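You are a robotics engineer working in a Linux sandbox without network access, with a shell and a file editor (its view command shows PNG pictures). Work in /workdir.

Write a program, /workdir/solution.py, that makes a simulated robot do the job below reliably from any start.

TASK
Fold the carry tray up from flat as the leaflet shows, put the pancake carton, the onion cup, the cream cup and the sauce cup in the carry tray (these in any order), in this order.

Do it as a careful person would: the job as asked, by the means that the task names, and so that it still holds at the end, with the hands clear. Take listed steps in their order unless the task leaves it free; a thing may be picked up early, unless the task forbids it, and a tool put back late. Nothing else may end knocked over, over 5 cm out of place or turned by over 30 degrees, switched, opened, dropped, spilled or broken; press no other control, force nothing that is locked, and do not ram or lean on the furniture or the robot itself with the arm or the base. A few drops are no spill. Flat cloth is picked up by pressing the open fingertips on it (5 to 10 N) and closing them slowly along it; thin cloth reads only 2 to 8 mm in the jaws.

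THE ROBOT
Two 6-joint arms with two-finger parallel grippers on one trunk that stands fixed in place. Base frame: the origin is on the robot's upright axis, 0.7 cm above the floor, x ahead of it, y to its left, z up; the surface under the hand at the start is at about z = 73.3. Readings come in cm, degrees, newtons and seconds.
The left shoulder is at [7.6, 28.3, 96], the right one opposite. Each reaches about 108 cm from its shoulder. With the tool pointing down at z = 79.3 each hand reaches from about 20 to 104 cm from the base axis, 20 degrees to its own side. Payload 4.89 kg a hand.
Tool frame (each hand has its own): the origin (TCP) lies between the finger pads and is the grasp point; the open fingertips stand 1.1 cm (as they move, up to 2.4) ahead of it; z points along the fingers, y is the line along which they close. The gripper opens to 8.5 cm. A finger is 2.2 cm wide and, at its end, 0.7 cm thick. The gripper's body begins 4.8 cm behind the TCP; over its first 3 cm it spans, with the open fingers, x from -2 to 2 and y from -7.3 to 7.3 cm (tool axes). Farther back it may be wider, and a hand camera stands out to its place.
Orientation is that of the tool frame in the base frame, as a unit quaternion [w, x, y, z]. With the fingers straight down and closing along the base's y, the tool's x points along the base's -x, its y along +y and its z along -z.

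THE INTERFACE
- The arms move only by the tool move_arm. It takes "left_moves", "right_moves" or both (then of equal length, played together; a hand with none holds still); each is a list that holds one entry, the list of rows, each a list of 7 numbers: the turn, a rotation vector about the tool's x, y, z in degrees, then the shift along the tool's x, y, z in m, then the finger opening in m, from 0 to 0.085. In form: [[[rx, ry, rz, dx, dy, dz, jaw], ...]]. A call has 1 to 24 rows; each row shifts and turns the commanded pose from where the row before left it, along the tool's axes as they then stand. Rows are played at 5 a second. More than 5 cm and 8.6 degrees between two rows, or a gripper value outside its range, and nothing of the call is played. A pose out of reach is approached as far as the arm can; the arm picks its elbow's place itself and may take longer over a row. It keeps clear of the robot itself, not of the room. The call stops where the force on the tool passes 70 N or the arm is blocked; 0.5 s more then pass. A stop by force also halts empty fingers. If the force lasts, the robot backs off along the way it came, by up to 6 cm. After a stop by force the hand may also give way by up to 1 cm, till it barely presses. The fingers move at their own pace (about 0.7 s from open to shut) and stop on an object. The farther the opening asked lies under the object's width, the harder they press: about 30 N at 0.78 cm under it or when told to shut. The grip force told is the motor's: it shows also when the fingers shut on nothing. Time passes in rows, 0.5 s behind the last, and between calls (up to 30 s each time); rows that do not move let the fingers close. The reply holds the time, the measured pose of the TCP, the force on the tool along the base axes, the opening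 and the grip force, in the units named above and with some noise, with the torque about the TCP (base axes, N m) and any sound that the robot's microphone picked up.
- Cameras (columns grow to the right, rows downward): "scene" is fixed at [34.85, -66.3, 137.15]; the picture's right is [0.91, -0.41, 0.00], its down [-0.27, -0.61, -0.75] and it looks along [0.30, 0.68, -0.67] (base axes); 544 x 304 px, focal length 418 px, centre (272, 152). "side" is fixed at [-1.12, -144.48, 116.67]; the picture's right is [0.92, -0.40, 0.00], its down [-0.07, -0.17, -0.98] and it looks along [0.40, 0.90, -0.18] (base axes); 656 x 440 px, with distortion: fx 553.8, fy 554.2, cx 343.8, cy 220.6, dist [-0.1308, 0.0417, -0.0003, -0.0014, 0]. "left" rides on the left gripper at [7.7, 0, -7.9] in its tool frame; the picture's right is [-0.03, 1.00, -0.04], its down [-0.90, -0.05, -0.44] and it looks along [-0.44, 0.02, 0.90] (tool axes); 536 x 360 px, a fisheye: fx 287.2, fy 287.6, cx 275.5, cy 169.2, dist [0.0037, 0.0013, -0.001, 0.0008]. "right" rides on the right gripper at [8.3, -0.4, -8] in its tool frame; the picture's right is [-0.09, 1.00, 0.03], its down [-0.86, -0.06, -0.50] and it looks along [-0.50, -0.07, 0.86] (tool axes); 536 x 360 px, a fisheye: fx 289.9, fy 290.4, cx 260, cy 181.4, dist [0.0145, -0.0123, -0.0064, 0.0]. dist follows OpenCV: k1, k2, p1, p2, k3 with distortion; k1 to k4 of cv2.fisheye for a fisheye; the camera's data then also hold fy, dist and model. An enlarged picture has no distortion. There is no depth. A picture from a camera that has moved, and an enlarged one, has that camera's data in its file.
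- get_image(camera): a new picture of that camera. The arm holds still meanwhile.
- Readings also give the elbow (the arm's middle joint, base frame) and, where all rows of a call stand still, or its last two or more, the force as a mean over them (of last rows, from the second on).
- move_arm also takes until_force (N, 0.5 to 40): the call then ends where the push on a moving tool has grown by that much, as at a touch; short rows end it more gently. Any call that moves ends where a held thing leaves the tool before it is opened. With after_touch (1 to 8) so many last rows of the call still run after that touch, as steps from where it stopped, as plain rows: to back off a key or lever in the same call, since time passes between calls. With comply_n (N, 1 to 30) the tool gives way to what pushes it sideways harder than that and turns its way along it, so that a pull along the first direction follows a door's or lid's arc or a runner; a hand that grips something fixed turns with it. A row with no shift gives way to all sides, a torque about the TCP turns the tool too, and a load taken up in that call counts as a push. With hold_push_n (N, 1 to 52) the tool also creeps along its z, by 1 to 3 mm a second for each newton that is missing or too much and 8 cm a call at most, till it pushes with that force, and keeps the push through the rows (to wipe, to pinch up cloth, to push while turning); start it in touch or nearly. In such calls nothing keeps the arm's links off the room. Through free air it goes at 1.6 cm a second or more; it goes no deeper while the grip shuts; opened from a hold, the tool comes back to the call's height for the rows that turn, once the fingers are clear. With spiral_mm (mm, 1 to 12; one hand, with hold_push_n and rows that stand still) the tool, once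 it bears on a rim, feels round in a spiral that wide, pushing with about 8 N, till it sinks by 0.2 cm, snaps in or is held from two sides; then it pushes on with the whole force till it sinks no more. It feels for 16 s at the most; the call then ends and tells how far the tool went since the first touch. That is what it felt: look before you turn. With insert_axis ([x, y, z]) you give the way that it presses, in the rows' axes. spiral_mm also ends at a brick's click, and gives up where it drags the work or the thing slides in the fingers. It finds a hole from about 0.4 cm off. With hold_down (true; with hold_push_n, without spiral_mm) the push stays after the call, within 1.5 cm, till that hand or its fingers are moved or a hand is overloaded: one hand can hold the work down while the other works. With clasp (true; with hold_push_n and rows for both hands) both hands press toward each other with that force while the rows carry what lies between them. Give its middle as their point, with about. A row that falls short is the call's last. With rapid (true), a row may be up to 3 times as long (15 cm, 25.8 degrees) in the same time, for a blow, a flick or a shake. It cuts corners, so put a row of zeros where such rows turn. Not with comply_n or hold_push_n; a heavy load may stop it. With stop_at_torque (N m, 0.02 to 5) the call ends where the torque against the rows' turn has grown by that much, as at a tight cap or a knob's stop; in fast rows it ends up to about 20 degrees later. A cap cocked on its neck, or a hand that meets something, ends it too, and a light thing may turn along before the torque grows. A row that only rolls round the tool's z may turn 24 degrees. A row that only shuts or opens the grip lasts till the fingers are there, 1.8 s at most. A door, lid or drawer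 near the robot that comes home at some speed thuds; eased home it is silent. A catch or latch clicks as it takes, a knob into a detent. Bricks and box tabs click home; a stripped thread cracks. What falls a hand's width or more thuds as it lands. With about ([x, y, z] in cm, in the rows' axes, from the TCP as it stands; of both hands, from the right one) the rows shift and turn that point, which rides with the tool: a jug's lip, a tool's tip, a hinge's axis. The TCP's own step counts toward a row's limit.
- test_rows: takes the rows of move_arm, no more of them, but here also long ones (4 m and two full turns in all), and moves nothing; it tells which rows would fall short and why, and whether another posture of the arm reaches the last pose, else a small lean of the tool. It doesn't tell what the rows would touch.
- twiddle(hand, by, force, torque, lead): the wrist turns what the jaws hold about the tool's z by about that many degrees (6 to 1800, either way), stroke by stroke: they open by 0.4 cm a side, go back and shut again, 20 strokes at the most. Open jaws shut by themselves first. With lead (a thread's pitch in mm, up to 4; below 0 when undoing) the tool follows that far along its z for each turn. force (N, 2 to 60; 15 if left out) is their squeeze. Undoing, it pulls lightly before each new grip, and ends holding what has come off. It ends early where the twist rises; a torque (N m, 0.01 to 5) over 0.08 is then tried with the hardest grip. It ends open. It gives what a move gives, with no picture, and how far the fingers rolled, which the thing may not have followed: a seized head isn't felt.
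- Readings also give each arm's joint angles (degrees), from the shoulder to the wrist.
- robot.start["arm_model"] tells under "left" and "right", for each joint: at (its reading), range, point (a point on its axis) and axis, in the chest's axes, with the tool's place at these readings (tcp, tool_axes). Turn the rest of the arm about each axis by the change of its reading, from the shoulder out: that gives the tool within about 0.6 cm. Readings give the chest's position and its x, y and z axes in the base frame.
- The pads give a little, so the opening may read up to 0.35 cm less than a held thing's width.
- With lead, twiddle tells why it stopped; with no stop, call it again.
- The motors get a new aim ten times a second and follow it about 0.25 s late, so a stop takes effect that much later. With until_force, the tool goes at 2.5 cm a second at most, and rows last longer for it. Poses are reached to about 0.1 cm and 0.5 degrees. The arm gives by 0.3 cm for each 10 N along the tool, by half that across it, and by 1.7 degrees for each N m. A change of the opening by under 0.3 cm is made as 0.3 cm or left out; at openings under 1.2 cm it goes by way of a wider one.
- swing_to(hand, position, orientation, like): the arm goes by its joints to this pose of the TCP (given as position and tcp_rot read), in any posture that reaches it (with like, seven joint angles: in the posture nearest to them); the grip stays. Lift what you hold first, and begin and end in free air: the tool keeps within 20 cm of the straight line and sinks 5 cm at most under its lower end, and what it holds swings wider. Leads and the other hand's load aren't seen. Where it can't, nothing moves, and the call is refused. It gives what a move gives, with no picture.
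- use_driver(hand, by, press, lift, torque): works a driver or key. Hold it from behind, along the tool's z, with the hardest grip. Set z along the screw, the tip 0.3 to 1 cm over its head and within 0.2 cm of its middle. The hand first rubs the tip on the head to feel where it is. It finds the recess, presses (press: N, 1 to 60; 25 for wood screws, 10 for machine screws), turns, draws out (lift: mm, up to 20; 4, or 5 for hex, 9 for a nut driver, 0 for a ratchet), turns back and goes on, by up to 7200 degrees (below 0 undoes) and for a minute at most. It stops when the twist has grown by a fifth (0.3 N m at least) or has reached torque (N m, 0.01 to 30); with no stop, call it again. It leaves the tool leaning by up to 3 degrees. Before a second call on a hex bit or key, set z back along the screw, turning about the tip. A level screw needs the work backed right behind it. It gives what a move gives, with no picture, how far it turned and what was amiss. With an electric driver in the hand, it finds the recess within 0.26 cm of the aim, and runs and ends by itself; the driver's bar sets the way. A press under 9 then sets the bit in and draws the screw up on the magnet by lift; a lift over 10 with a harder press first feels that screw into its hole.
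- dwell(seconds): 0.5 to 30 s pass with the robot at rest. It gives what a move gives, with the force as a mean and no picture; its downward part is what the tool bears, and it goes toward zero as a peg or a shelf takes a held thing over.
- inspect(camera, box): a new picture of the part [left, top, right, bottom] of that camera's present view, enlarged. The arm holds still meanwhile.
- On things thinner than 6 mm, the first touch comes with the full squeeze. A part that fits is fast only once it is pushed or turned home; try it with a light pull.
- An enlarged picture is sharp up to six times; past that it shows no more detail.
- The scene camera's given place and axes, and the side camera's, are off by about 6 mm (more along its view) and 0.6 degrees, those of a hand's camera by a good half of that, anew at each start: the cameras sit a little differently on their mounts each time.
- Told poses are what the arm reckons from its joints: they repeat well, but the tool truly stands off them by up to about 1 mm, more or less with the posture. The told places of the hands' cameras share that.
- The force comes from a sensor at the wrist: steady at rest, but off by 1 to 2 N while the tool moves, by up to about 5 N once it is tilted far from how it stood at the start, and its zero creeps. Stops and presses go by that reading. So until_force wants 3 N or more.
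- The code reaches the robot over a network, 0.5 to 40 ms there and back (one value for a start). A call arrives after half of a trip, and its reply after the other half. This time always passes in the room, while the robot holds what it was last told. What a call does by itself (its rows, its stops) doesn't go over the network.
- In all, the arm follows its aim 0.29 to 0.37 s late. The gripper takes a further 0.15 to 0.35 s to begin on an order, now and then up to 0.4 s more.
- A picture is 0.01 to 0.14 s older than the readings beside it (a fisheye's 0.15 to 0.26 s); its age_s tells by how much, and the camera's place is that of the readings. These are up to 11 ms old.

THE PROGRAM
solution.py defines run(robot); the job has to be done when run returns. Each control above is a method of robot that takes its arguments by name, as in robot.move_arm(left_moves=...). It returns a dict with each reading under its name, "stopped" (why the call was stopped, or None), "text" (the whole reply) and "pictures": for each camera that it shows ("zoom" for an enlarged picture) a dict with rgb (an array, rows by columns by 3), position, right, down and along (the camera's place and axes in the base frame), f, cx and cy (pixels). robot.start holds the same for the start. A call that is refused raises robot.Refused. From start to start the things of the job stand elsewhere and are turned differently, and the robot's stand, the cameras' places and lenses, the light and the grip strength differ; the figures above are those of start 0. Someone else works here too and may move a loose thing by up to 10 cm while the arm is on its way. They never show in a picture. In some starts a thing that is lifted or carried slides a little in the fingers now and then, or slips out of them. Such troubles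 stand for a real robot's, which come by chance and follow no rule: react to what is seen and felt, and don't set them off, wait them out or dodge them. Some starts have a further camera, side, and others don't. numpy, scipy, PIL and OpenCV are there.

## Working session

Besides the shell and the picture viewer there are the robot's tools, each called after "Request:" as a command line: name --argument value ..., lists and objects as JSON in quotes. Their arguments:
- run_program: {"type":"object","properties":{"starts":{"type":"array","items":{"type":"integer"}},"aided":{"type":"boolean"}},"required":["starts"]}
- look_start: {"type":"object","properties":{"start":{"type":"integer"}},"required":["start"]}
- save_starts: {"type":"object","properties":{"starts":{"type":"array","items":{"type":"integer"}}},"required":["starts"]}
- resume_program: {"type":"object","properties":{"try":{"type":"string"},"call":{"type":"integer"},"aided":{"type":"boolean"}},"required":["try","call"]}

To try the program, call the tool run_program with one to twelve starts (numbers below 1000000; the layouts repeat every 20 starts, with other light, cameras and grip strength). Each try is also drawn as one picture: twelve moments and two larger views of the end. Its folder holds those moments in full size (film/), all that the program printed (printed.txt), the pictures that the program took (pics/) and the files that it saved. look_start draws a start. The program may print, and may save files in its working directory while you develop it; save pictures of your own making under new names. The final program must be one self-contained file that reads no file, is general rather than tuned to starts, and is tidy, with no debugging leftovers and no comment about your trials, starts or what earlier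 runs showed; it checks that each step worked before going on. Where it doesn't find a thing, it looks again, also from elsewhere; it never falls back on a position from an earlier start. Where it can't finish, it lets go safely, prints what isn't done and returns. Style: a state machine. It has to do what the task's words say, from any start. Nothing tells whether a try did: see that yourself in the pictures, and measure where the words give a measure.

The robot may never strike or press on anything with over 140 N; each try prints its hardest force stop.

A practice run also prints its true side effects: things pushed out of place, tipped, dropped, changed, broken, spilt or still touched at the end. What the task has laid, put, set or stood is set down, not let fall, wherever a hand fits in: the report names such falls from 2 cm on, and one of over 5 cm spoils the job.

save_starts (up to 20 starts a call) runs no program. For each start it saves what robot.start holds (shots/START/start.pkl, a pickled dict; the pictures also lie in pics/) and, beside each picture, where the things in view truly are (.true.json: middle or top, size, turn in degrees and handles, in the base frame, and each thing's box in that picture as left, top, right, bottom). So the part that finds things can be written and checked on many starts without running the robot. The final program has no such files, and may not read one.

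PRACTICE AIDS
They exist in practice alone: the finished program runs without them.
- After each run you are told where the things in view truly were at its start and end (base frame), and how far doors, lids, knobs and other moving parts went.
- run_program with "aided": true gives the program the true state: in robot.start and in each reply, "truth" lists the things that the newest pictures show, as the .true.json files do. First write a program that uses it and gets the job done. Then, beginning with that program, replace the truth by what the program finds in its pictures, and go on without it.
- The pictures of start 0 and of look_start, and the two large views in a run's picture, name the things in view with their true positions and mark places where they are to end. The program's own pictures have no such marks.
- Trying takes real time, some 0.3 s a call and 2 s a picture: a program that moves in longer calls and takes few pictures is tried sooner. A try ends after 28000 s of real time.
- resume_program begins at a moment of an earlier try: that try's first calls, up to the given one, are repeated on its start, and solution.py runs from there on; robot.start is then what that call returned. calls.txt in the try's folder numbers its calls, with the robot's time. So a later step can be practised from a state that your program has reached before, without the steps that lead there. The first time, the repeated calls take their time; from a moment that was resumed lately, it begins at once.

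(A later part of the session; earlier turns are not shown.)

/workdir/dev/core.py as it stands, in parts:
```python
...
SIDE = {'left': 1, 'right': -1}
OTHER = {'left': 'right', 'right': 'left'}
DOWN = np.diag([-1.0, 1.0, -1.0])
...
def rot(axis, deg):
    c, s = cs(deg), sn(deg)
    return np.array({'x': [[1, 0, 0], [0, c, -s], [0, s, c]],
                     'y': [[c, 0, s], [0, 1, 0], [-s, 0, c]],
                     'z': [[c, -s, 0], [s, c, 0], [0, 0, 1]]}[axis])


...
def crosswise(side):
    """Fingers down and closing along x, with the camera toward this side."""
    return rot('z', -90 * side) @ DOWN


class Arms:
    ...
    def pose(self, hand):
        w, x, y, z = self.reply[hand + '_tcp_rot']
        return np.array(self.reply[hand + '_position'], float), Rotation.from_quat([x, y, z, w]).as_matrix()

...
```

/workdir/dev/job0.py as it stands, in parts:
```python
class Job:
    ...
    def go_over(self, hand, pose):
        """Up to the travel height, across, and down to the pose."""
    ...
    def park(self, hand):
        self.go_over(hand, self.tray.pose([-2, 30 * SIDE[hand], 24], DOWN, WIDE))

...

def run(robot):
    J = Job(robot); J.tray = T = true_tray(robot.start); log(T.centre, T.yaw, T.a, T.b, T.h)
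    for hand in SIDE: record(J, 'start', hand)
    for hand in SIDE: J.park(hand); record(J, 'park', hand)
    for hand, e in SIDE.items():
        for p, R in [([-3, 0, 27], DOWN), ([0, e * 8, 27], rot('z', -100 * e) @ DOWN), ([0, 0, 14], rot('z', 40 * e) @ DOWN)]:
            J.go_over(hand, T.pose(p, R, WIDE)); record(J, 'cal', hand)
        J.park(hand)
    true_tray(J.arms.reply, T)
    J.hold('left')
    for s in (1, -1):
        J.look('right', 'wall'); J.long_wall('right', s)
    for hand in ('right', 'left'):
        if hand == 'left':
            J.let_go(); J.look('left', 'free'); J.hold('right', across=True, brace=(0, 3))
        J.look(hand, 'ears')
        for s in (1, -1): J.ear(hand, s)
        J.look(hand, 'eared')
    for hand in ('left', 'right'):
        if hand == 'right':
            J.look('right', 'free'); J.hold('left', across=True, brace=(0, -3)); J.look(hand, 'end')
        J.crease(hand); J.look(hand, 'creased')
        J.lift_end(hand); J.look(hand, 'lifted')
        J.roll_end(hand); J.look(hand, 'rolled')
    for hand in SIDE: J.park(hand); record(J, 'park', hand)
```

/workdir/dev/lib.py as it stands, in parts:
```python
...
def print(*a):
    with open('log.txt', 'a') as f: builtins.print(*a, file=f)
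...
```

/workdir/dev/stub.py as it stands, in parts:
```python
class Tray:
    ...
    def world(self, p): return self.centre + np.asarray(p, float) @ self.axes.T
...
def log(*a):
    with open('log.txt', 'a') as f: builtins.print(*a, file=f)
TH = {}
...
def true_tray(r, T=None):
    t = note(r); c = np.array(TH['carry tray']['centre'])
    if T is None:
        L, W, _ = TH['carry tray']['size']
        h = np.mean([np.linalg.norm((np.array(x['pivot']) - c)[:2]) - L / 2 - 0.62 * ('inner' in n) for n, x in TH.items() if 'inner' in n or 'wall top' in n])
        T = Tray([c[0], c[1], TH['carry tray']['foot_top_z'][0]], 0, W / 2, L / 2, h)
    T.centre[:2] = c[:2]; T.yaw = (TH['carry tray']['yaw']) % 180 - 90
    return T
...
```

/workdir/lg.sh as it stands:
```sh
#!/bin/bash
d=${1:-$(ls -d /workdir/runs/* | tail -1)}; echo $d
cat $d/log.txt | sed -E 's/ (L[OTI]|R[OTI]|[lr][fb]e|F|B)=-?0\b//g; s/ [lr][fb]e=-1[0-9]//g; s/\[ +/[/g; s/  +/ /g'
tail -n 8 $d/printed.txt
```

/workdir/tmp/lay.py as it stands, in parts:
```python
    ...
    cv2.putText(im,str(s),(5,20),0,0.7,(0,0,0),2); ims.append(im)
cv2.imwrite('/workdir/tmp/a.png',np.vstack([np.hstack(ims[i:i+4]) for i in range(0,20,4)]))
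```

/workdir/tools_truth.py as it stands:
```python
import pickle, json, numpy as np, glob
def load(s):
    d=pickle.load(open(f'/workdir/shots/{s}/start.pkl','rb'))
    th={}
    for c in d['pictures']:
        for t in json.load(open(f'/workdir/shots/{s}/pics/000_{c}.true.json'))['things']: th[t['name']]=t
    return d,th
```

```bash
cd /workdir && ./lg.sh runs/027_start0
```

```text
runs/027_start0
[65. -1.9 73.3] 23.0 7.65 10.4 5.250791707336671
42 l touch [0.07 3.81 0.39] F [-1.3 0.5 0.9] T=(65.0, -1.9, -67.0) stopped in row 6 (left hand): the force on the tool changed by as much
45 l hold [0.07 3.81 0.21] F [-9. 7.6 38.9] 
47 l brace [0.06 3.82 0.22] F [-1.1 1.3 47.9] 
52 r look wall [-0.04 -12.28 18.91] F [0.4 -0.5 0.2] w 8.53 0.1 
54 l brace [0.06 3.81 0.22] F [-9.1 1. 48.5] 
62 r bite 0.35 -0.15 [13.98 1. -0.01] F [9.3 1.6 3. ] T=(65.1, -1.9, -67.0) 
64 r lift [11.78 1.01 4.34] F [10.4 1. 6.2] B=56 
64 l holder [0.08 3.81 0.22] F [-9. 0.6 48.5] 
68 r rel [14.84 -5.47 0.64] F [-0.1 0.6 0.5] B=25 T=(65.1, -1.9, -68.0) 
70 l brace [0.08 3.82 0.22] F [-5.8 0. 47.8] 
75 r fold [5.53 -5.45 2.69] F [9.4 1.8 11.4] B=143 
88 r rel [11.21 -5.48 4.02] F [0.5 0.4 -0.1] B=86 
92 r look wall [0.11 -12.29 18.98] F [0.5 0.4 0. ] w 8.53 0.0 
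94 l brace [-0.07 3.86 0.23] F [7.7 -1.3 47.3] 
101 r bite 0.35 -0.15 [-14.05 0.98 0. ] F [-12.6 -1.1 7.6] T=(65.0, -1.9, -68.0) 
104 r lift [-11.77 1.01 4.38] F [-17. -0.5 15.6] F=57 
104 l holder [-0.08 3.87 0.23] F [9.1 -1.6 46.3] 
107 r rel [-14.79 -5.46 0.51] F [0.3 -0.2 0.9] F=25 
109 l brace [-0.08 3.87 0.23] F [5.6 0.5 48. ] 
114 r fold [-5.49 -5.44 2.37] F [-15.1 1.1 13.6] F=148 lfe=-29 rfe=-29 T=(65.0, -1.9, -67.0) 
127 r rel [-11.23 -5.48 3.91] F [0.2 0.2 -0.2] F=89 lfe=-23 rfe=-23 
131 r look ears [-0.12 -12.43 18.91] F [0.5 -0. 0.2] w 8.53 0.1 
139 r ear [4.31 -7.71 1.52] F [-0.5 -0.6 1.1] rbe=146 T=(64.9, -1.9, -68.0) 
148 r rel [5.59 -13.6 1.56] F [-0.1 0.5 0.3] B=83 rbe=86 
155 r ear [-4.33 -7.67 1.59] F [1. -0.2 0.6] rfe=142 
163 r rel [-5.5 -13.5 1.56] F [1. 0.2 0.5] F=85 rfe=84 
168 r look eared [0.34 -12.34 18.96] F [0.4 0.2 0. ] w 8.47 0.0 
170 l unhold [-0.44 3.97 1.37] F [-1. 0.1 0.3] T=(64.5, -1.9, -68.0) 
174 l look free [0.37 12.22 19.02] F [-0. -0.1 -0.4] w 8.53 0.1 
180 r touch [-0.03 -6.12 0.49] F [0.4 0.8 1. ] stopped in row 6 (right hand): the force on the tool changed by as muc
182 r hold [-0.03 -6.15 0.42] F [-11.8 2.5 40. ] 
184 r brace [-0.03 -6.15 0.42] F [-7.6 -0. 47.5] 
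187 l look ears [0.02 12.44 19.01] F [-0.1 -0.1 -0.1] w 8.53 0.1 
195 l ear [4.35 7.71 1.57] F [-0.5 0.7 0.1] B=85 lbe=144 
203 l rel [5.49 13.55 1.64] F [-0.4 -0.3 -0.5] B=83 lbe=85 
210 l ear [-4.34 7.61 1.61] F [0.3 0.6 -0. ] F=88 lfe=145 
219 l rel [-5.57 13.6 1.64] F [0.6 -0.1 0. ] F=86 lfe=85 
223 l look eared [-0.15 12.4 18.95] F [0.1 -0. -0.4] w 8.53 0.0 T=(64.6, -1.9, -68.0) 
229 l bite 0.35 -0.15 [0. 22.39 -0.02] F [0.3 10.3 3.6] 
232 l lift [0.02 19.73 4.07] F [0.7 4.5 1.7] LT=14 LI=50 
235 l rel [-0.01 23.19 0.64] F [0.2 0.1 -0.2] LI=22 
240 l fold [0.02 16.38 3.55] F [0.1 3.5 1.3] LO=4 LT=12 LI=96 
246 l rel [0.05 22.92 3.5 ] F [-0.1 -0.2 0.2] LO=1 LT=1 LI=54 
248 l look creased [-0.06 12.38 19.04] F [0.1 0. -0. ] w 8.53 0.1 
254 l grip [0.06 17.36 3.21] F [-1. 1.2 0.6] w 0.31 24.7 LT=3 LI=65 
259 l up [0.07 12.13 8.18] F [4.1 0.2 -4.3] w 0.31 24.6 LO=61 LI=48 T=(64.6, -1.9, -67.0) 
262 l open [0.05 12.14 8.14] F [1.3 -0. -1. ] w 8.53 0.1 LO=28 LT=1 LI=54 
268 l look lifted [0.22 12.39 19. ] F [-0.2 0.5 -0.4] w 8.53 0.1 
272 l low [-4.28 19.09 1.17] F [-0.9 0.7 0.2] 
277 l raise [-4.34 12.24 3.81] F [0.2 2.4 -0.3] lfe=89 lbe=89 LO=86 
287 l over [-4.3 7.19 6.58] F [0.3 0.7 1.2] LT=6 LI=81 
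291 l open [-4.35 9.83 6.25] F [-0.2 0.1 0.9] w 5.24 0.4 LO=78 LI=88 
294 l roll [-4.25 10.11 3.3 ] F [-1.3 -9.9 5.4] w 5.41 5.3 LO=83 LT=9 LI=119 
296 l straddle [-4.26 9.38 3.42] F [1.2 0.8 2.7] w 2.89 0.4 LO=88 LI=129 
299 l pinch [-4.29 9.46 1.87] F [0.4 2.6 5.1] w 2.31 2.3 LO=90 LT=19 LI=136 
302 l pinch [-4.3 9.73 1.63] F [-0.2 0.7 8.1] w 1.8 10.6 LT=33 LI=131 
304 l pinch [-4.3 9.97 1.4 ] F [0.8 -2.8 4.4] w 1.29 11.0 LT=48 LI=125 
306 r unhold [-0.54 -5.92 1.72] F [0.7 0.3 0.4] LT=53 LI=123 
310 l pinched [-4.27 10.07 1.29] F [-0.6 1.9 3.1] w 1.05 5.3 B=86 LT=56 LI=121 
312 r top [4.29 9.82 5.75] F [-2.9 0. 11.8] 
316 r press [4.35 9.78 5.66] F [-1.4 -1.7 18.3] LT=68 LI=112 T=(64.8, -1.9, -67.0) 
318 r press [4.35 9.77 5.52] F [-3.4 -2.2 22.8] LT=80 LI=100 T=(64.8, -1.9, -66.0) heard: click, click 
319 r press [4.36 9.76 5.46] F [-5.4 -2.1 29.6] F=88 B=88 LT=85 LI=96 
321 r press [4.38 9.73 5.33] F [-6.3 -2.2 33.1] LT=95 LI=86 
321 l pinched [-4.25 10. 1.18] F [2.4 1.5 -1.2] w 0.95 3.3 
323 l open [-4.35 9.93 1.18] F [0.8 0.3 -0.6] w 2.04 0.0 
328 r off [4.37 9.77 8.66] F [3.3 -3.2 -1.1] T=(64.7, -1.8, -66.0) 
CLICKS 2
335 l look rolled [-0.05 12.38 19.04] F [-0.2 0.2 -0.3] w 8.47 0.0 
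337 r look free [0.03 -12.34 18.95] F [0.7 -0.4 0.2] w 8.53 0.1 
341 l touch [-0.05 6.1 0.47] F [-0.5 0.9 1. ] stopped in row 6 (left hand): the force on the tool changed by as much
344 l hold [-0.04 6.09 0.38] F [-8.1 7.7 39.4] 
346 l brace [-0.04 6.09 0.39] F [-3.3 5. 47.2] LT=93 
349 r look end [-0.12 -12.29 18.96] F [0.8 -0.2 -0. ] w 8.53 0.1 T=(64.8, -1.8, -66.0) 
354 r bite 0.35 -0.15 [-0. -22.4 0.01] F [-0.5 -7.3 3.4] 
358 r lift [-0.03 -19.7 3.97] F [0.4 -3.7 2.4] RT=14 RI=49 
360 r rel [-0.01 -23.22 0.62] F [1.2 -0.2 1. ] RT=2 RI=22 
365 r fold [0.04 -16.47 3.57] F [-0.7 -3.6 1.8] RO=3 RT=13 RI=93 
371 r rel [0.01 -22.95 3.54] F [1.2 -0.3 0.3] RO=1 RT=3 RI=52 
374 r look creased [0.01 -12.4 18.97] F [0.4 0. 0.6] w 8.47 0.1 
380 r grip [0.01 -17.38 3.26] F [-0.1 0.8 1.5] w 0.31 25.6 RI=64 
384 r up [0.01 -12.11 8.18] F [2.4 -1.6 -4. ] w 0.31 24.6 rfe=87 RO=61 RI=47 
387 r open [-0.03 -12.14 8.14] F [0.6 -1. -1. ] w 8.53 0.1 rfe=84 RO=28 RI=52 
393 r look lifted [0.02 -12.41 18.97] F [0.5 0.1 0.1] w 8.53 0.0 
398 r low [-4.34 -19.11 1.15] F [0.6 0.7 1.6] 
402 r raise [-4.3 -12.28 3.86] F [0.4 -2.3 0.4] rfe=89 rbe=89 RO=85 
413 r over [-4.36 -7.2 6.6 ] F [0.1 -0.5 1.6] RO=87 RT=7 RI=79 
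416 r open [-4.33 -9.8 6.27] F [1.1 0.2 1.6] w 5.27 0.8 RO=80 RI=85 T=(64.8, -1.9, -66.0) 
419 r roll [-4.3 -10.16 3.42] F [-2. 8.7 10.2] w 5.47 6.3 RO=82 RT=10 RI=118 
422 r straddle [-4.32 -9.39 3.41] F [-0.6 -0.2 3. ] w 2.75 0.5 RO=88 RI=129 
426 r pinch [-4.23 -9.37 2.04] F [-0.1 0.9 6.5] w 2.35 2.8 RO=90 RT=15 RI=139 
428 r pinch [-4.24 -9.7 1.66] F [-0.6 2.6 9.6] w 1.73 8.5 RT=35 RI=131 
430 r pinch [-4.22 -9.98 1.43] F [0. 3.8 6.2] w 1.19 7.2 RT=50 RI=125 
433 l unhold [-0.32 6.3 1.6 ] F [-0.3 0.7 -0.8] RT=54 RI=122 
436 r pinched [-4.23 -10.08 1.28] F [-0.7 0.2 5.1] w 1.05 3.5 RT=57 
438 l top [4.19 -9.95 5.69] F [-2.3 2.7 6.5] 
440 l press [4.19 -10. 5.67] F [-4.1 3.2 12. ] RI=120 
441 l press [4.21 -9.97 5.59] F [-4.2 3.7 17.7] RT=67 RI=113 T=(64.8, -1.9, -67.0) 
443 l press [4.21 -9.96 5.43] F [-4.9 6.4 20.8] RT=81 RI=99 T=(64.9, -1.9, -67.0) heard: click, click 
445 l press [4.22 -9.98 5.41] F [-5.7 7.3 26.6] 
449 l press [4.28 -10.03 5.25] F [-5.9 4. 31.7] RT=95 RI=86 T=(65.0, -1.9, -67.0) 
449 r pinched [-4.23 -10.21 1.15] F [2.8 -1.6 -1.3] w 0.95 2.3 
450 r open [-4.27 -10.15 1.22] F [1. -0.4 0.2] w 2.04 0.0 
452 l press [4.31 -10.05 5.25] F [-7.2 5.5 38.8] 
457 l off [4.3 -9.88 8.06] F [0.1 3.2 -1.3] T=(65.1, -1.9, -67.0) 
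CLICKS 4
464 r look rolled [-0.11 -12.02 19.1 ] F [0.3 0.6 0.4] w 8.53 0.1 
```

```bash
cd /workdir && ./lg.sh runs/027_start11 | tail -n 32; tail -n 8 runs/027_start11/calls.txt | cut -c1-400; ls runs/027_start11 runs/027_start11/film
```

```text
217 l rel [5.26 13.2 1.61] F [0.2 -0.6 -1.3] lbe=85 
224 l ear [-4.06 7.26 1.61] F [1.1 0.3 -0.9] F=87 lfe=145 
232 l rel [-5.18 13.1 1.57] F [0.3 -0.5 -1. ] F=85 lfe=85 
237 l look eared [0.05 11.97 18.97] F [0.2 0.1 -1.1] w 8.48 0.1 
243 l bite 0.35 -0.15 [0.07 22.07 0.07] F [-0.1 11.3 5.6] 
246 l lift [0.03 19.5 4.49] F [1. 8.7 9.9] LT=8 LI=54 
249 l rel [0.01 22.97 0.66] F [0.2 0.3 -1. ] LT=1 LI=24 
254 l fold [0.03 16.13 3.59] F [0.8 3.2 0.5] LO=4 LT=12 LI=93 
260 l rel [0.06 22.67 3.47] F [0.4 -0.3 -0.7] LO=1 LT=1 LI=52 
262 l look creased [0.03 12.01 18.99] F [0.2 -0.3 -0.8] w 8.51 0.1 
269 l grip [-0.01 16.99 3.26] F [-0.8 -1.6 -1.6] w 0.32 37.7 LT=3 LI=64 
273 l up [0.04 11.81 8.19] F [1. -1.1 -4.4] w 0.32 37.8 LO=60 LI=49 
276 l open [-0.01 11.81 8.17] F [-0.4 -0.2 -0.5] w 8.51 0.0 LO=28 LT=1 LI=52 
282 l look lifted [0.06 11.98 18.98] F [0.4 0.2 -1. ] w 8.51 0.1 
287 l low [-4.32 18.87 1.11] F [1.1 -0. -1.9] 
291 l raise [-4.34 11.87 3.88] F [0.2 2. -0.5] lfe=89 lbe=89 LO=85 LT=3 
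302 l over [-4.29 6.83 6.68] F [-0.6 0.8 0.7] LO=87 LT=6 LI=80 T=(66.0, -2.5, -43.0) 
306 l open [-4.3 9.39 6.33] F [1.1 -0.2 0.7] w 5.18 0.2 LO=81 LI=86 
309 l roll [-4.33 9.79 3.34] F [0.3 -8.7 3.1] w 5.28 4.7 LO=85 LT=9 LI=123 
311 l straddle [-4.28 8.91 3.57] F [1.5 -1.8 2.4] w 3.01 1.6 LO=87 LI=128 
314 l pinch [-4.27 8.94 1.99] F [0.5 -0.2 6.6] w 2.27 2.9 LO=90 LT=20 LI=136 
317 l pinch [-4.29 9.27 1.58] F [1.3 -2.3 5.3] w 1.6 5.9 LT=41 LI=128 
320 l pinch [-4.28 9.58 1.33] F [1.6 -3.8 2.1] w 0.99 5.5 LT=57 LI=121 T=(65.9, -2.5, -43.0) 
323 r unhold [-0.26 -5.39 1.7 ] F [-0.1 0.7 0.3] LT=46 T=(65.6, -2.2, -43.0) 
    J.roll_end(hand); J.look(hand, 'rolled')
    ~~~~~~~~~~^^^^^^
  File "solution.py", line 332, in roll_end
    arms.travel(other, [tray.pose([0, -4 * e, 10], R), tray.pose([X, e * (tray.b - 3), 9], R), tray.pose([X, e * (tray.b - 0.6), h + 1.2], R)], 2); sh(self, 'pinched', hand)
    ~~~~~~~~~~~^^^^^^^^^^^^^^^^^^^^^^^^^^^^^^^^^^^^^^^^^^^^^^^^^^^^^^^^^^^^^^^^^^^^^^^^^^^^^^^^^^^^^^^^^^^^^^^^^^^^^^^^^^^^^^^^^^^^^^^^^^^^^^^^^^^
  File "solution.py", line 113, in travel
    raise StepFailed(f'the {hand} hand does not reach its place')
<run_path>.StepFailed: the right hand does not reach its place
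104 311.2 s move_arm
105 314.3 s move_arm
106 316.6 s move_arm
107 319.5 s move_arm
108 322.6 s move_arm
109 325.9 s move_arm
110 326.8 s move_arm
111 327.6 s move_arm
runs/027_start11:
calls.txt
film
film.png
log.txt
pics
printed.txt
solution.py
views.pkl

runs/027_start11/film:
00_0s.png
01_18s.png
02_41s.png
03_63s.png
04_81s.png
05_104s.png
06_137s.png
07_167s.png
08_205s.png
09_243s.png
10_291s.png
11_328s.png
```

View /workdir/runs/027_start11/film.png

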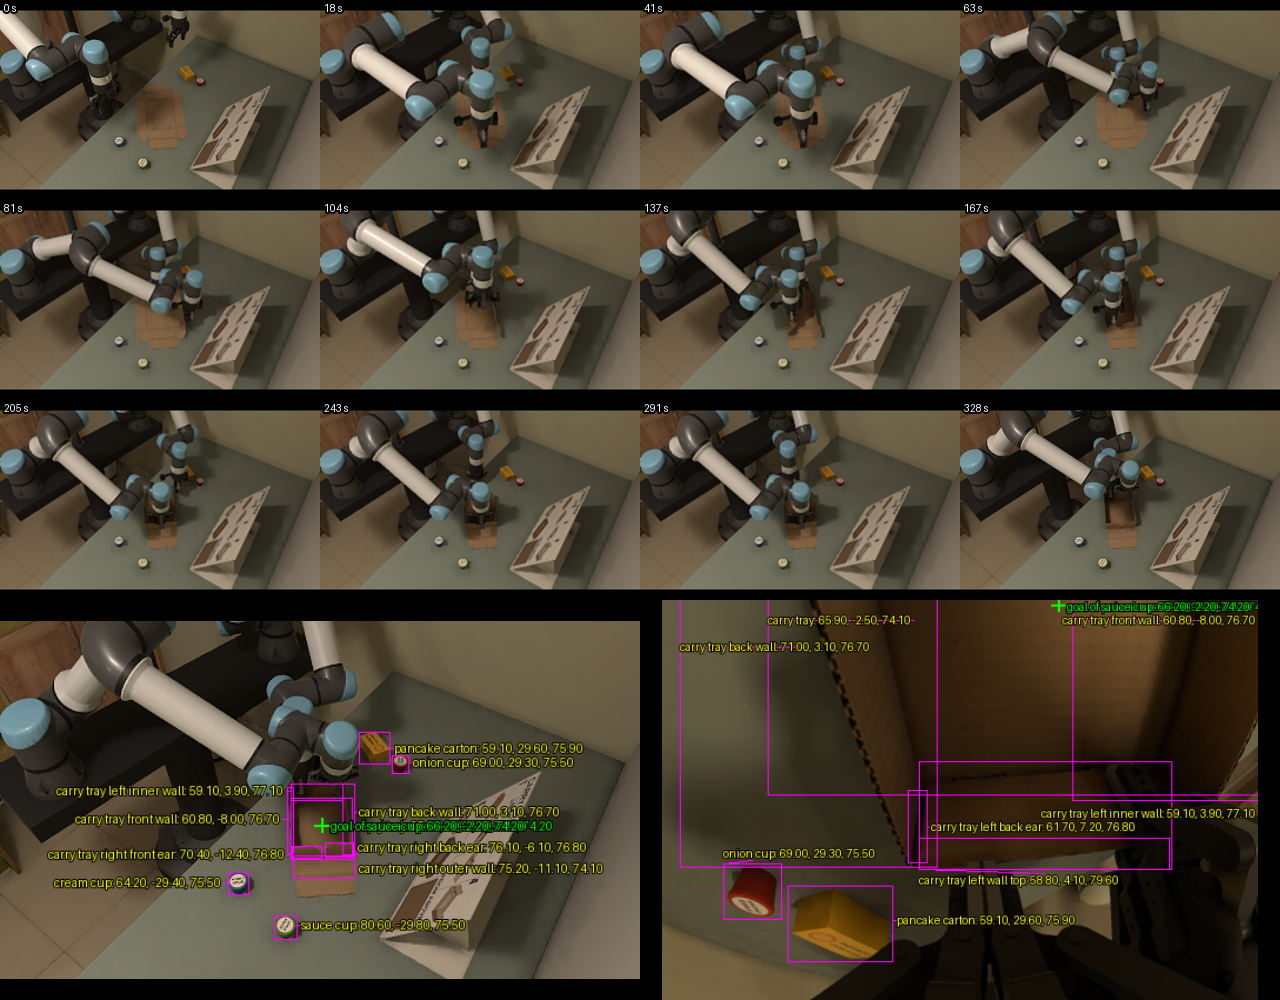

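```bash
cd /workdir && cat > dev/e_kin.py <<'EOF'

def test(J, hand, path):
    A = J.arms; rows = []; p, R = A.aim[hand]
    for q, S, jaw in path:
        rows.append([float(v) for v in (*Rotation.from_matrix(R.T @ S).as_rotvec(degrees=True), *R.T @ (q - p) / 100, jaw / 100)]); p, R = q, S
    r = A.robot.test_rows(**{hand + '_moves': [rows]})
    return r

def run(robot):
    J = Job(robot); J.tray = T = tray = true_tray(robot.start); log(T.centre, T.yaw, T.a, T.b, T.h)
    first = True
    for hand, e in SIDE.items():
        other = OTHER[hand]
        J.go_over(other, tray.pose([0, -e * (tray.b - 3.2), 4], rot('x', 12 * e) @ crosswise(-e)))
        for X in (4.3, -4.3):
            J.go_over(hand, tray.pose([-X, e * (tray.b - 0.4), 1.3], DOWN, 0.9))
            for tilt, lean in ((25, 0), (35, 0), (25, 10), (15, 15)):
                R = rot('y', lean * np.sign(X)) @ rot('x', tilt * e) @ crosswise(-e)
                r = test(J, other, [tray.pose([0, -4 * e, 10], R), tray.pose([X, e * (tray.b - 3), 9], R), tray.pose([X, e * (tray.b - 0.6), tray.h - 1], R)])
                if first: log(list(r.keys()), {k: v for k, v in r.items() if k not in ('truth', 'pictures', 'text')}); first = False
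                log(hand, X, tilt, lean, r['text'][:400].replace('\n', ' | '))
        J.park(hand)
EOF
python3 - <<'EOF'
s=open('/workdir/dev/job0.py').read()
s=s[:s.index('def run(robot)')]
open('/workdir/solution.py','w').write(open('/workdir/dev/core.py').read()+open('/workdir/dev/stub.py').read()+s+open('/workdir/dev/e_kin.py').read())
EOF
python3 - <<'EOF'
import sys; sys.path.insert(0,'/workdir')
from tools_truth import load
for s in range(20):
    d,th=load(s); t=th['carry tray']; print(s,t['centre'],t['yaw']%180-90,t['size'])
EOF
```

```text
0 [65.0, -1.9, 73.5] 23.0 [20.8, 15.3, 0.3]
1 [51.2, 24.8, 74.0] 8.0 [19.5, 13.7, 0.3]
2 [66.2, 5.0, 73.3] 21.0 [21.4, 15.0, 0.3]
3 [59.8, -17.8, 73.8] 13.0 [19.4, 15.0, 0.3]
4 [67.4, 5.1, 74.2] 35.0 [20.9, 15.4, 0.3]
5 [59.7, -20.3, 74.4] -36.0 [21.4, 15.6, 0.3]
6 [52.5, 0.0, 74.4] -1.0 [18.6, 15.6, 0.3]
7 [68.6, 7.6, 74.1] 37.0 [19.0, 16.1, 0.3]
8 [49.7, -3.2, 74.0] -30.0 [20.5, 14.6, 0.3]
9 [54.8, -11.9, 74.3] -15.0 [20.0, 15.1, 0.3]
10 [56.5, 5.5, 73.9] -2.0 [20.1, 15.7, 0.3]
11 [66.3, -2.6, 74.1] 47.0 [20.0, 14.7, 0.3]
12 [50.1, 13.6, 73.9] 0.0 [17.8, 13.5, 0.3]
13 [63.7, -4.8, 73.4] 10.0 [20.0, 14.6, 0.3]
14 [65.6, 3.4, 74.3] 6.0 [19.7, 13.7, 0.3]
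15 [59.0, -6.3, 74.0] -17.0 [18.4, 16.3, 0.3]
16 [63.7, -4.4, 73.3] 18.0 [20.4, 15.0, 0.3]
17 [56.4, 2.4, 75.1] -18.0 [20.2, 15.4, 0.3]
18 [59.3, -17.9, 73.3] -2.0 [19.7, 14.5, 0.3]
19 [48.6, -8.5, 74.1] 1.0 [19.9, 14.9, 0.3]
```

Request:
run_program --starts '[11]' --aided true

```text
start 11: the program ran to its end; ended at 32 s after 24 calls; force stops 0; side effects: none; picture: runs/028_start11/film.png
truly, at the start (base frame, cm): carry tray middle [66.3, -2.6, 74.1], turned -43.0 degrees; pancake carton middle [59.1, 29.6, 75.9], turned 158.0 degrees; carry tray inside top [66.6, -2.3, 74.2], turned -43.0 degrees; onion cup middle [69.0, 29.3, 75.5], turned -58.0 degrees; cream cup middle [64.2, -29.4, 75.5], turned -129.0 degrees; sauce cup middle [80.6, -29.8, 75.5], turned -76.0 degrees; carry tray right front ear middle [69.2, -18.6, 74.1], turned to 0.0 degrees (shut 90.0, open 0.0); carry tray left back ear middle [63.4, 13.4, 74.1], turned to 0.0 degrees (shut 90.0, open 0.0); carry tray left inner wall middle [52.7, 10.0, 74.1], turned to 0.0 degrees (shut 90.0, open 0.0); carry tray left wall top middle [54.8, 8.0, 74.1], turned to 0.0 degrees (shut 90.0, open 0.0); carry tray front wall middle [59.5, -9.9, 74.1], turned to 0.0 degrees (shut 90.0, open 0.0); carry tray left outer wall middle [57.0, 6.0, 74.1], turned to 0.0 degrees (shut 90.0, open 0.0); carry tray right outer wall middle [75.6, -11.2, 74.1], turned to 0.0 degrees (shut 90.0, open 0.0); carry tray right wall top middle [77.8, -13.2, 74.1], turned to 0.0 degrees (shut 90.0, open 0.0); carry tray right inner wall middle [80.0, -15.1, 74.1], turned to 0.0 degrees (shut 90.0, open 0.0); carry tray left front ear middle [50.1, -1.1, 74.1], turned to 0.0 degrees (shut 90.0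, open 0.0)
truly, at the end (base frame, cm): carry tray middle [66.3, -2.6, 74.1], turned -43.0 degrees; pancake carton middle [59.1, 29.6, 75.9], turned 158.0 degrees; carry tray inside top [66.6, -2.3, 74.2], turned -43.0 degrees; onion cup middle [69.0, 29.3, 75.5], turned -58.0 degrees; cream cup middle [64.2, -29.4, 75.5], turned -129.0 degrees; sauce cup middle [80.6, -29.8, 75.5], turned -76.0 degrees; carry tray left outer wall middle [57.0, 6.0, 74.1], turned to 0.0 degrees (shut 90.0, open 0.0); carry tray left wall top middle [54.8, 8.0, 74.1], turned to 0.0 degrees (shut 90.0, open 0.0); carry tray left inner wall middle [52.7, 10.0, 74.1], turned to 0.0 degrees (shut 90.0, open 0.0); carry tray left front ear middle [50.1, -1.1, 74.1], turned to 0.0 degrees (shut 90.0, open 0.0); carry tray left back ear middle [63.4, 13.4, 74.1], turned to 0.0 degrees (shut 90.0, open 0.0); carry tray front wall middle [59.5, -9.9, 74.1], turned to 0.0 degrees (shut 90.0, open 0.0); carry tray back wall middle [73.1, 4.8, 74.1], turned to 0.0 degrees (shut 90.0, open 0.0); carry tray right outer wall middle [75.6, -11.2, 74.1], turned to 0.0 degrees (shut 90.0, open 0.0); carry tray right front ear middle [69.2, -18.6, 74.1], turned to 0.0 degrees (shut 90.0, open 0.0); carry tray right back ear middle [82.5, -4.1, 74.1], turned to 0.0 degrees (shut 90.0, open 0.0)
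truly, parts that move: carry tray right front ear turns from 90 (shut) to 0 (open) degrees: 0 at the start, 0 to 0 on the way, 0 at the end; carry tray left back ear turns from 90 (shut) to 0 (open) degrees: 0 at the start, 0 to 0 on the way, 0 at the end; carry tray left inner wall turns from 90 (shut) to 0 (open) degrees: 0 at the start, 0 to 0 on the way, 0 at the end; carry tray left wall top turns from 90 (shut) to 0 (open) degrees: 0 at the start, 0 to 0 on the way, 0 at the end; carry tray front wall turns from 90 (shut) to 0 (open) degrees: 0 at the start, 0 to 0 on the way, 0 at the end; carry tray left outer wall turns from 90 (shut) to 0 (open) degrees: 0 at the start, 0 to 0 on the way, 0 at the end; carry tray right outer wall turns from 90 (shut) to 0 (open) degrees: 0 at the start, 0 to 0 on the way, 0 at the end; carry tray right wall top turns from 90 (shut) to 0 (open) degrees: 0 at the start, 0 to 0 on the way, 0 at the end
```

```bash
cd /workdir && cat runs/028_start11/log.txt | cut -c1-420
```

```text
[66.3 -2.6 73.9] 47.0 7.35 10.0 5.296212695222924
['stopped', 'text', 'right hand would fall short', 'truth', 'pictures'] {'stopped': None, 'right hand would fall short': 'row 3 (row 3: the arm would meet the other arm; short by 1.8 cm and 0.0 degrees; no clear posture reaches the last pose from here; it does with the tool turned by [10.0, -9.0, -6.0] degrees about the base axes)'}
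left 4.3 25 0 right hand would fall short: row 3 (row 3: the arm would meet the other arm; short by 1.8 cm and 0.0 degrees; no clear posture reaches the last pose from here; it does with the tool turned by [10.0, -9.0, -6.0] degrees about the base axes)
left 4.3 35 0 every row is in reach
left 4.3 25 10 right hand would fall short: row 3 (row 3: the arm would meet the other arm; short by 1.6 cm and 0.0 degrees; no clear posture reaches the last pose from here; it does with the tool turned by [10.0, 11.0, -3.0] degrees about the base axes)
left 4.3 15 15 right hand would fall short: row 3 (row 3: the arm would meet the other arm; short by 3.4 cm and 0.0 degrees; no clear posture reaches the last pose from here; it does with the tool turned by [10.0, 11.0, -4.0] degrees about the base axes)
left -4.3 25 0 every row is in reach
left -4.3 35 0 every row is in reach
left -4.3 25 10 every row is in reach
left -4.3 15 15 every row is in reach
right 4.3 25 0 every row is in reach
right 4.3 35 0 every row is in reach
right 4.3 25 10 every row is in reach
right 4.3 15 15 every row is in reach
right -4.3 25 0 left hand would fall short: row 2, 3 (row 2: the arm would meet the other arm; short by 4.2 cm and 0.0 degrees; no clear posture reaches the last pose from here; it does with the tool turned by [0.0, -14.0, 4.0] degrees about the base axes)
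right -4.3 35 0 every row is in reach
right -4.3 25 10 left hand would fall short: row 2, 3 (row 2: the arm would meet the other arm; short by 4.4 cm and 0.0 degrees; no clear posture reaches the last pose from here; it does with the tool turned by [9.0, -10.0, 6.0] degrees about the base axes)
right -4.3 15 15 left hand would fall short: row 2, 3 (row 2: the arm would meet the other arm; short by 7.4 cm and 0.0 degrees; no clear posture reaches the last pose from here; it does with the tool turned by [10.0, -11.0, 4.0] degrees about the base axes)
```

```bash
cd /workdir && cat > vw.py <<'EOF'
import pickle, cv2, numpy as np
def views(run):
    out = []
    with open(f'/workdir/runs/{run}/views.pkl', 'rb') as f:
        while True:
            try: v = pickle.load(f)
            except EOFError: break
            v['pic']['rgb'] = cv2.imdecode(v['pic']['rgb'], 1); out.append(v)
    return out
def sheet(ims, cols, sc=1.0, names=None, path='/workdir/tmp/a.png'):
    H = max(i.shape[0] for i in ims); W = max(i.shape[1] for i in ims)
    out = np.zeros((H * ((len(ims) + cols - 1) // cols), W * cols, 3), np.uint8)
    for k, i in enumerate(ims):
        i = np.ascontiguousarray(i if i.ndim == 3 else np.dstack([i] * 3)).astype(np.uint8)
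        if names: cv2.putText(i, str(names[k]), (3, 16), 0, 0.6, (255, 255, 0), 1)
        out[k // cols * H:k // cols * H + i.shape[0], k % cols * W:k % cols * W + i.shape[1]] = i
    cv2.imwrite(path, cv2.resize(out[..., ::-1], None, fx=sc, fy=sc, interpolation=cv2.INTER_AREA if sc < 1 else cv2.INTER_NEAREST))
EOF
python3 - <<'EOF'
import sys; sys.path.insert(0,'/workdir')
from vw import *
V=views('027_start0')
print([(i,v['tag'],v['hand'][0]) for i,v in enumerate(V)])
print({k:v for k,v in V[0]['pic'].items() if k!='rgb'})
sheet([v['pic']['rgb'] for v in V],5,0.62,[f"{i} {v['tag']} {v['hand'][0]}" for i,v in enumerate(V)])
EOF
```

```text
[(0, 'start', 'l'), (1, 'start', 'r'), (2, 'park', 'l'), (3, 'park', 'r'), (4, 'cal', 'l'), (5, 'cal', 'l'), (6, 'cal', 'l'), (7, 'cal', 'r'), (8, 'cal', 'r'), (9, 'cal', 'r'), (10, 'wall', 'r'), (11, 'wall', 'r'), (12, 'ears', 'r'), (13, 'eared', 'r'), (14, 'free', 'l'), (15, 'ears', 'l'), (16, 'eared', 'l'), (17, 'creased', 'l'), (18, 'lifted', 'l'), (19, 'rolled', 'l'), (20, 'free', 'r'), (21, 'end', 'r'), (22, 'creased', 'r'), (23, 'lifted', 'r'), (24, 'rolled', 'r'), (25, 'park', 'l'), (26, 'park', 'r')]
{'position': array([ 55.72,  35.24, 112.09]), 'right': array([0.0341, 0.9986, 0.0415]), 'down': array([ 0.8967, -0.0488,  0.4399]), 'along': array([ 0.4414,  0.0222, -0.8971]), 'f': 287.2, 'cx': 275.5, 'cy': 169.2, 'fy': 287.6, 'dist': array([ 0.0037,  0.0013, -0.001 ,  0.0008]), 'model': 'fisheye', 'age_s': 0.193}
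```

View /workdir/tmp/a.png

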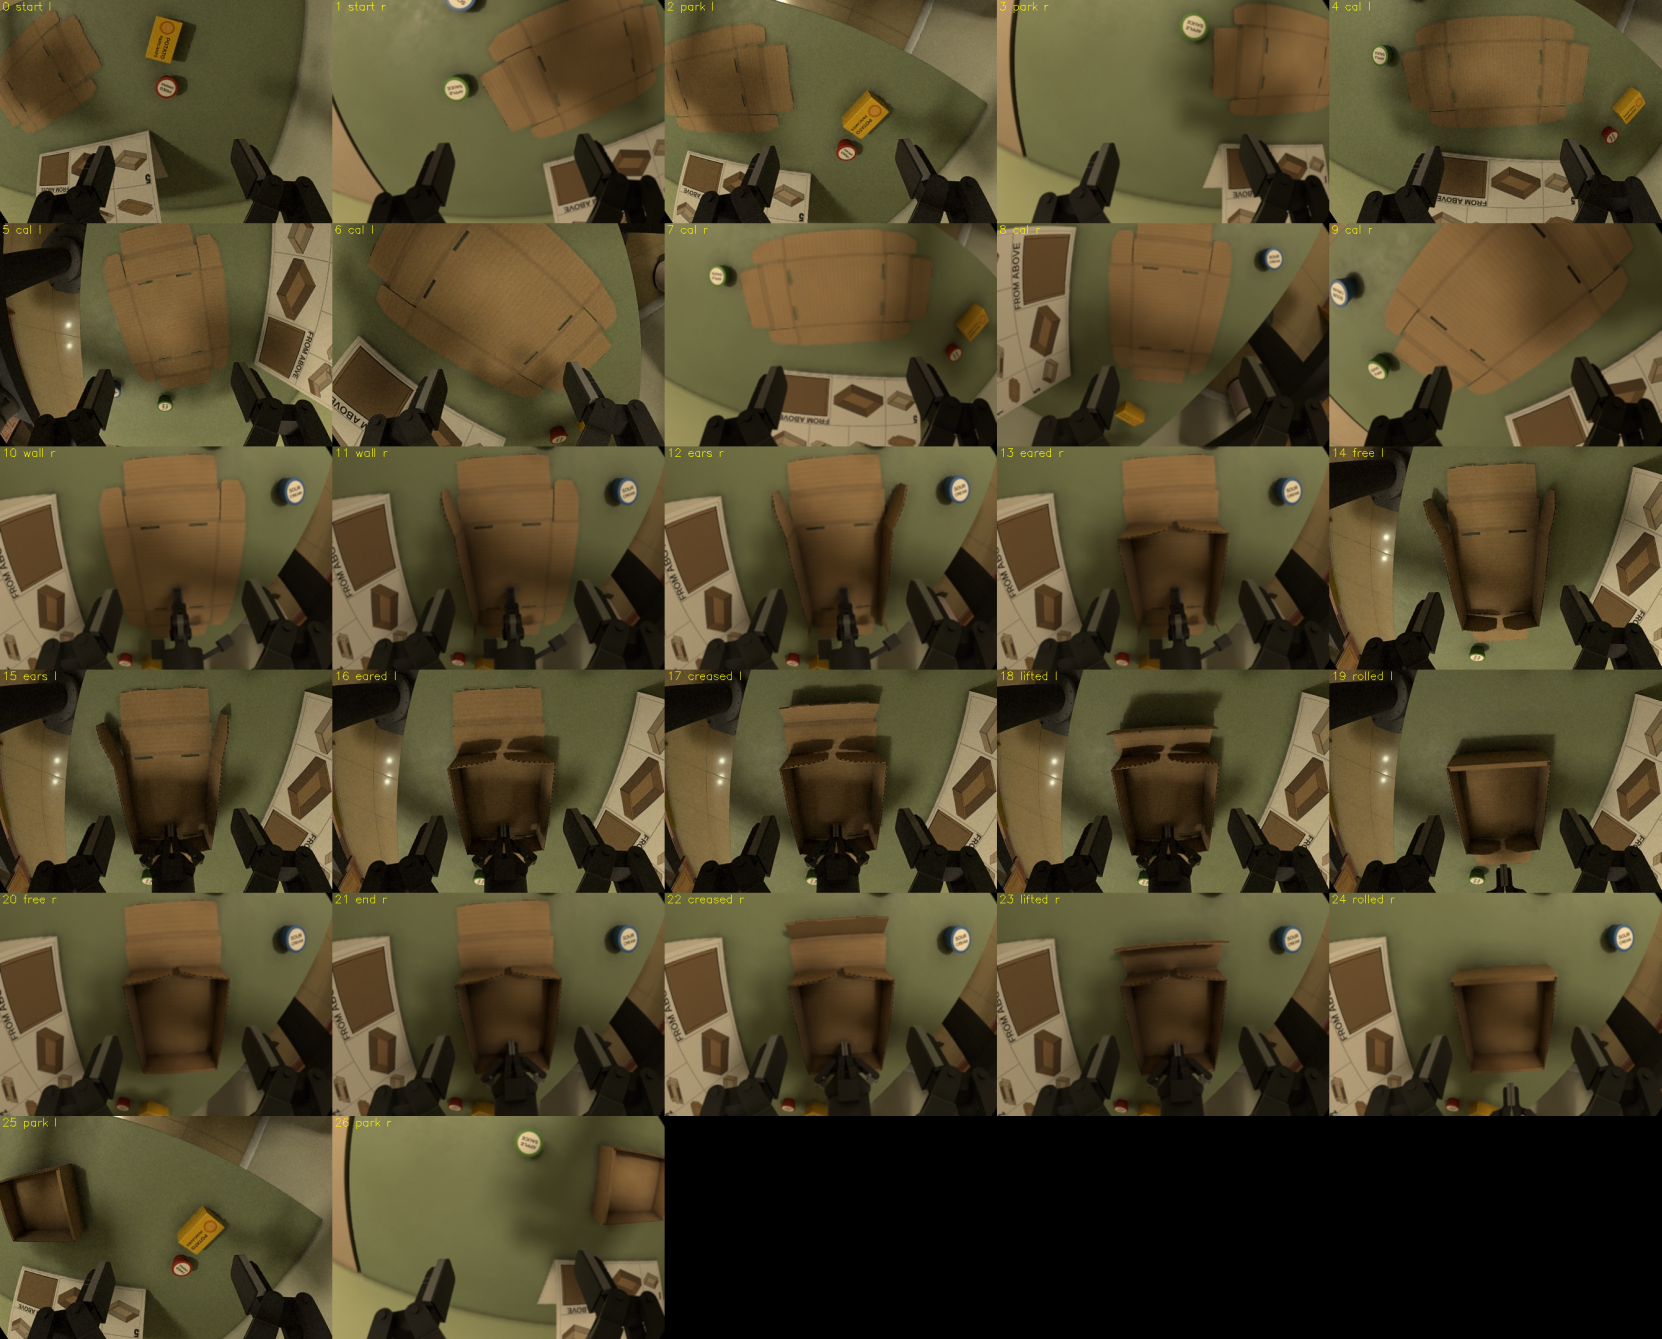

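```bash
cd /workdir && cat > tmp/r1.py <<'EOF'
import sys; sys.path.insert(0,'/workdir')
from vw import *
exec(open('/workdir/dev/core.py').read()); exec(open('/workdir/dev/stub.py').read())
def project(pic,P):
    d=(P-pic['position'])@np.array([pic['right'],pic['down'],pic['along']]).T
    r=np.hypot(d[...,0],d[...,1]); t=np.arctan2(r,d[...,2]); k=pic['dist']
    s=t*(1+k[0]*t**2+k[1]*t**4+k[2]*t**6+k[3]*t**8)/np.maximum(r,1e-9)
    return np.stack([pic['cx']+pic['f']*s*d[...,0],pic['cy']+pic['fy']*s*d[...,1]],-1)
ims=[]
for run,i in (('027_start12',10),('027_start5',10)):
    v=views(run)[i]; TH.clear(); T=true_tray({'truth':list(v['truth'].values())}); print(T.a,T.b,T.h)
    S=30
    X,Y=np.meshgrid(np.arange(-14,14,1/S),np.arange(-23,-7,1/S))
    uv=project(v['pic'],T.world(np.stack([X,Y,0*X+0.3],-1))).astype(np.float32)
    im=cv2.remap(v['pic']['rgb'],uv[...,0],uv[...,1],cv2.INTER_CUBIC); im=np.clip(im*(230/np.percentile(im,99)),0,255).astype(np.uint8)
    for x in (T.a,T.a+T.h,0):
        for s in (1,-1): im[::6,int((s*x+14)*S)]=(0,255,255)
    for y in (T.b,T.b+T.h,T.b+T.h+.62,T.b+2*T.h+.4): im[int((23-y)*S),::6]=(0,255,255)
    ims.append(im)
sheet(ims,1)
print(v['truth']['carry tray right back ear']); print(v['truth']['carry tray right inner wall']); print(v['truth']['carry tray right outer wall']); print(v['truth']['carry tray back wall']); print(v['truth']['carry tray right wall top']); print(v['truth']['carry tray'])
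EOF
python3 tmp/r1.py
```

```text
6.75 8.9 5.115
7.8 10.7 5.306301231733309
{'name': 'carry tray right back ear', 'centre': [59.8, -37.6, 74.4], 'handles': [[57.6, -39.8, 74.4]], 'moves': 'turns', 'axis': [-0.81, 0.59, 0.0], 'pivot': [62.1, -34.9, 74.4], 'now': 0.0, 'shut_open': [90.0, 0.0]}
{'name': 'carry tray right inner wall', 'centre': [48.3, -35.9, 74.4], 'handles': [[47.3, -37.3, 74.4]], 'moves': 'turns', 'axis': [-0.81, 0.59, 0.0], 'pivot': [49.8, -33.8, 74.4], 'now': 0.0, 'shut_open': [90.0, 0.0]}
{'name': 'carry tray right outer wall', 'centre': [51.8, -31.1, 74.4], 'moves': 'turns', 'axis': [-0.81, 0.59, 0.0], 'pivot': [53.4, -29.0, 74.4], 'now': 0.0, 'shut_open': [90.0, 0.0]}
{'name': 'carry tray back wall', 'centre': [68.1, -26.5, 74.4], 'moves': 'turns', 'axis': [-0.59, -0.81, 0.0], 'pivot': [66.0, -24.9, 74.4], 'now': 0.0, 'shut_open': [90.0, 0.0]}
{'name': 'carry tray right wall top', 'centre': [50.0, -33.5, 74.4], 'moves': 'turns', 'axis': [-0.81, 0.59, 0.0], 'pivot': [50.3, -33.2, 74.4], 'now': -0.0, 'shut_open': [90.0, 0.0]}
{'name': 'carry tray', 'centre': [59.7, -20.3, 74.4], 'size': [21.4, 15.6, 0.3], 'yaw': -126.0, 'tilt': 0, 'foot_top_z': [74.2, 74.5]}
```

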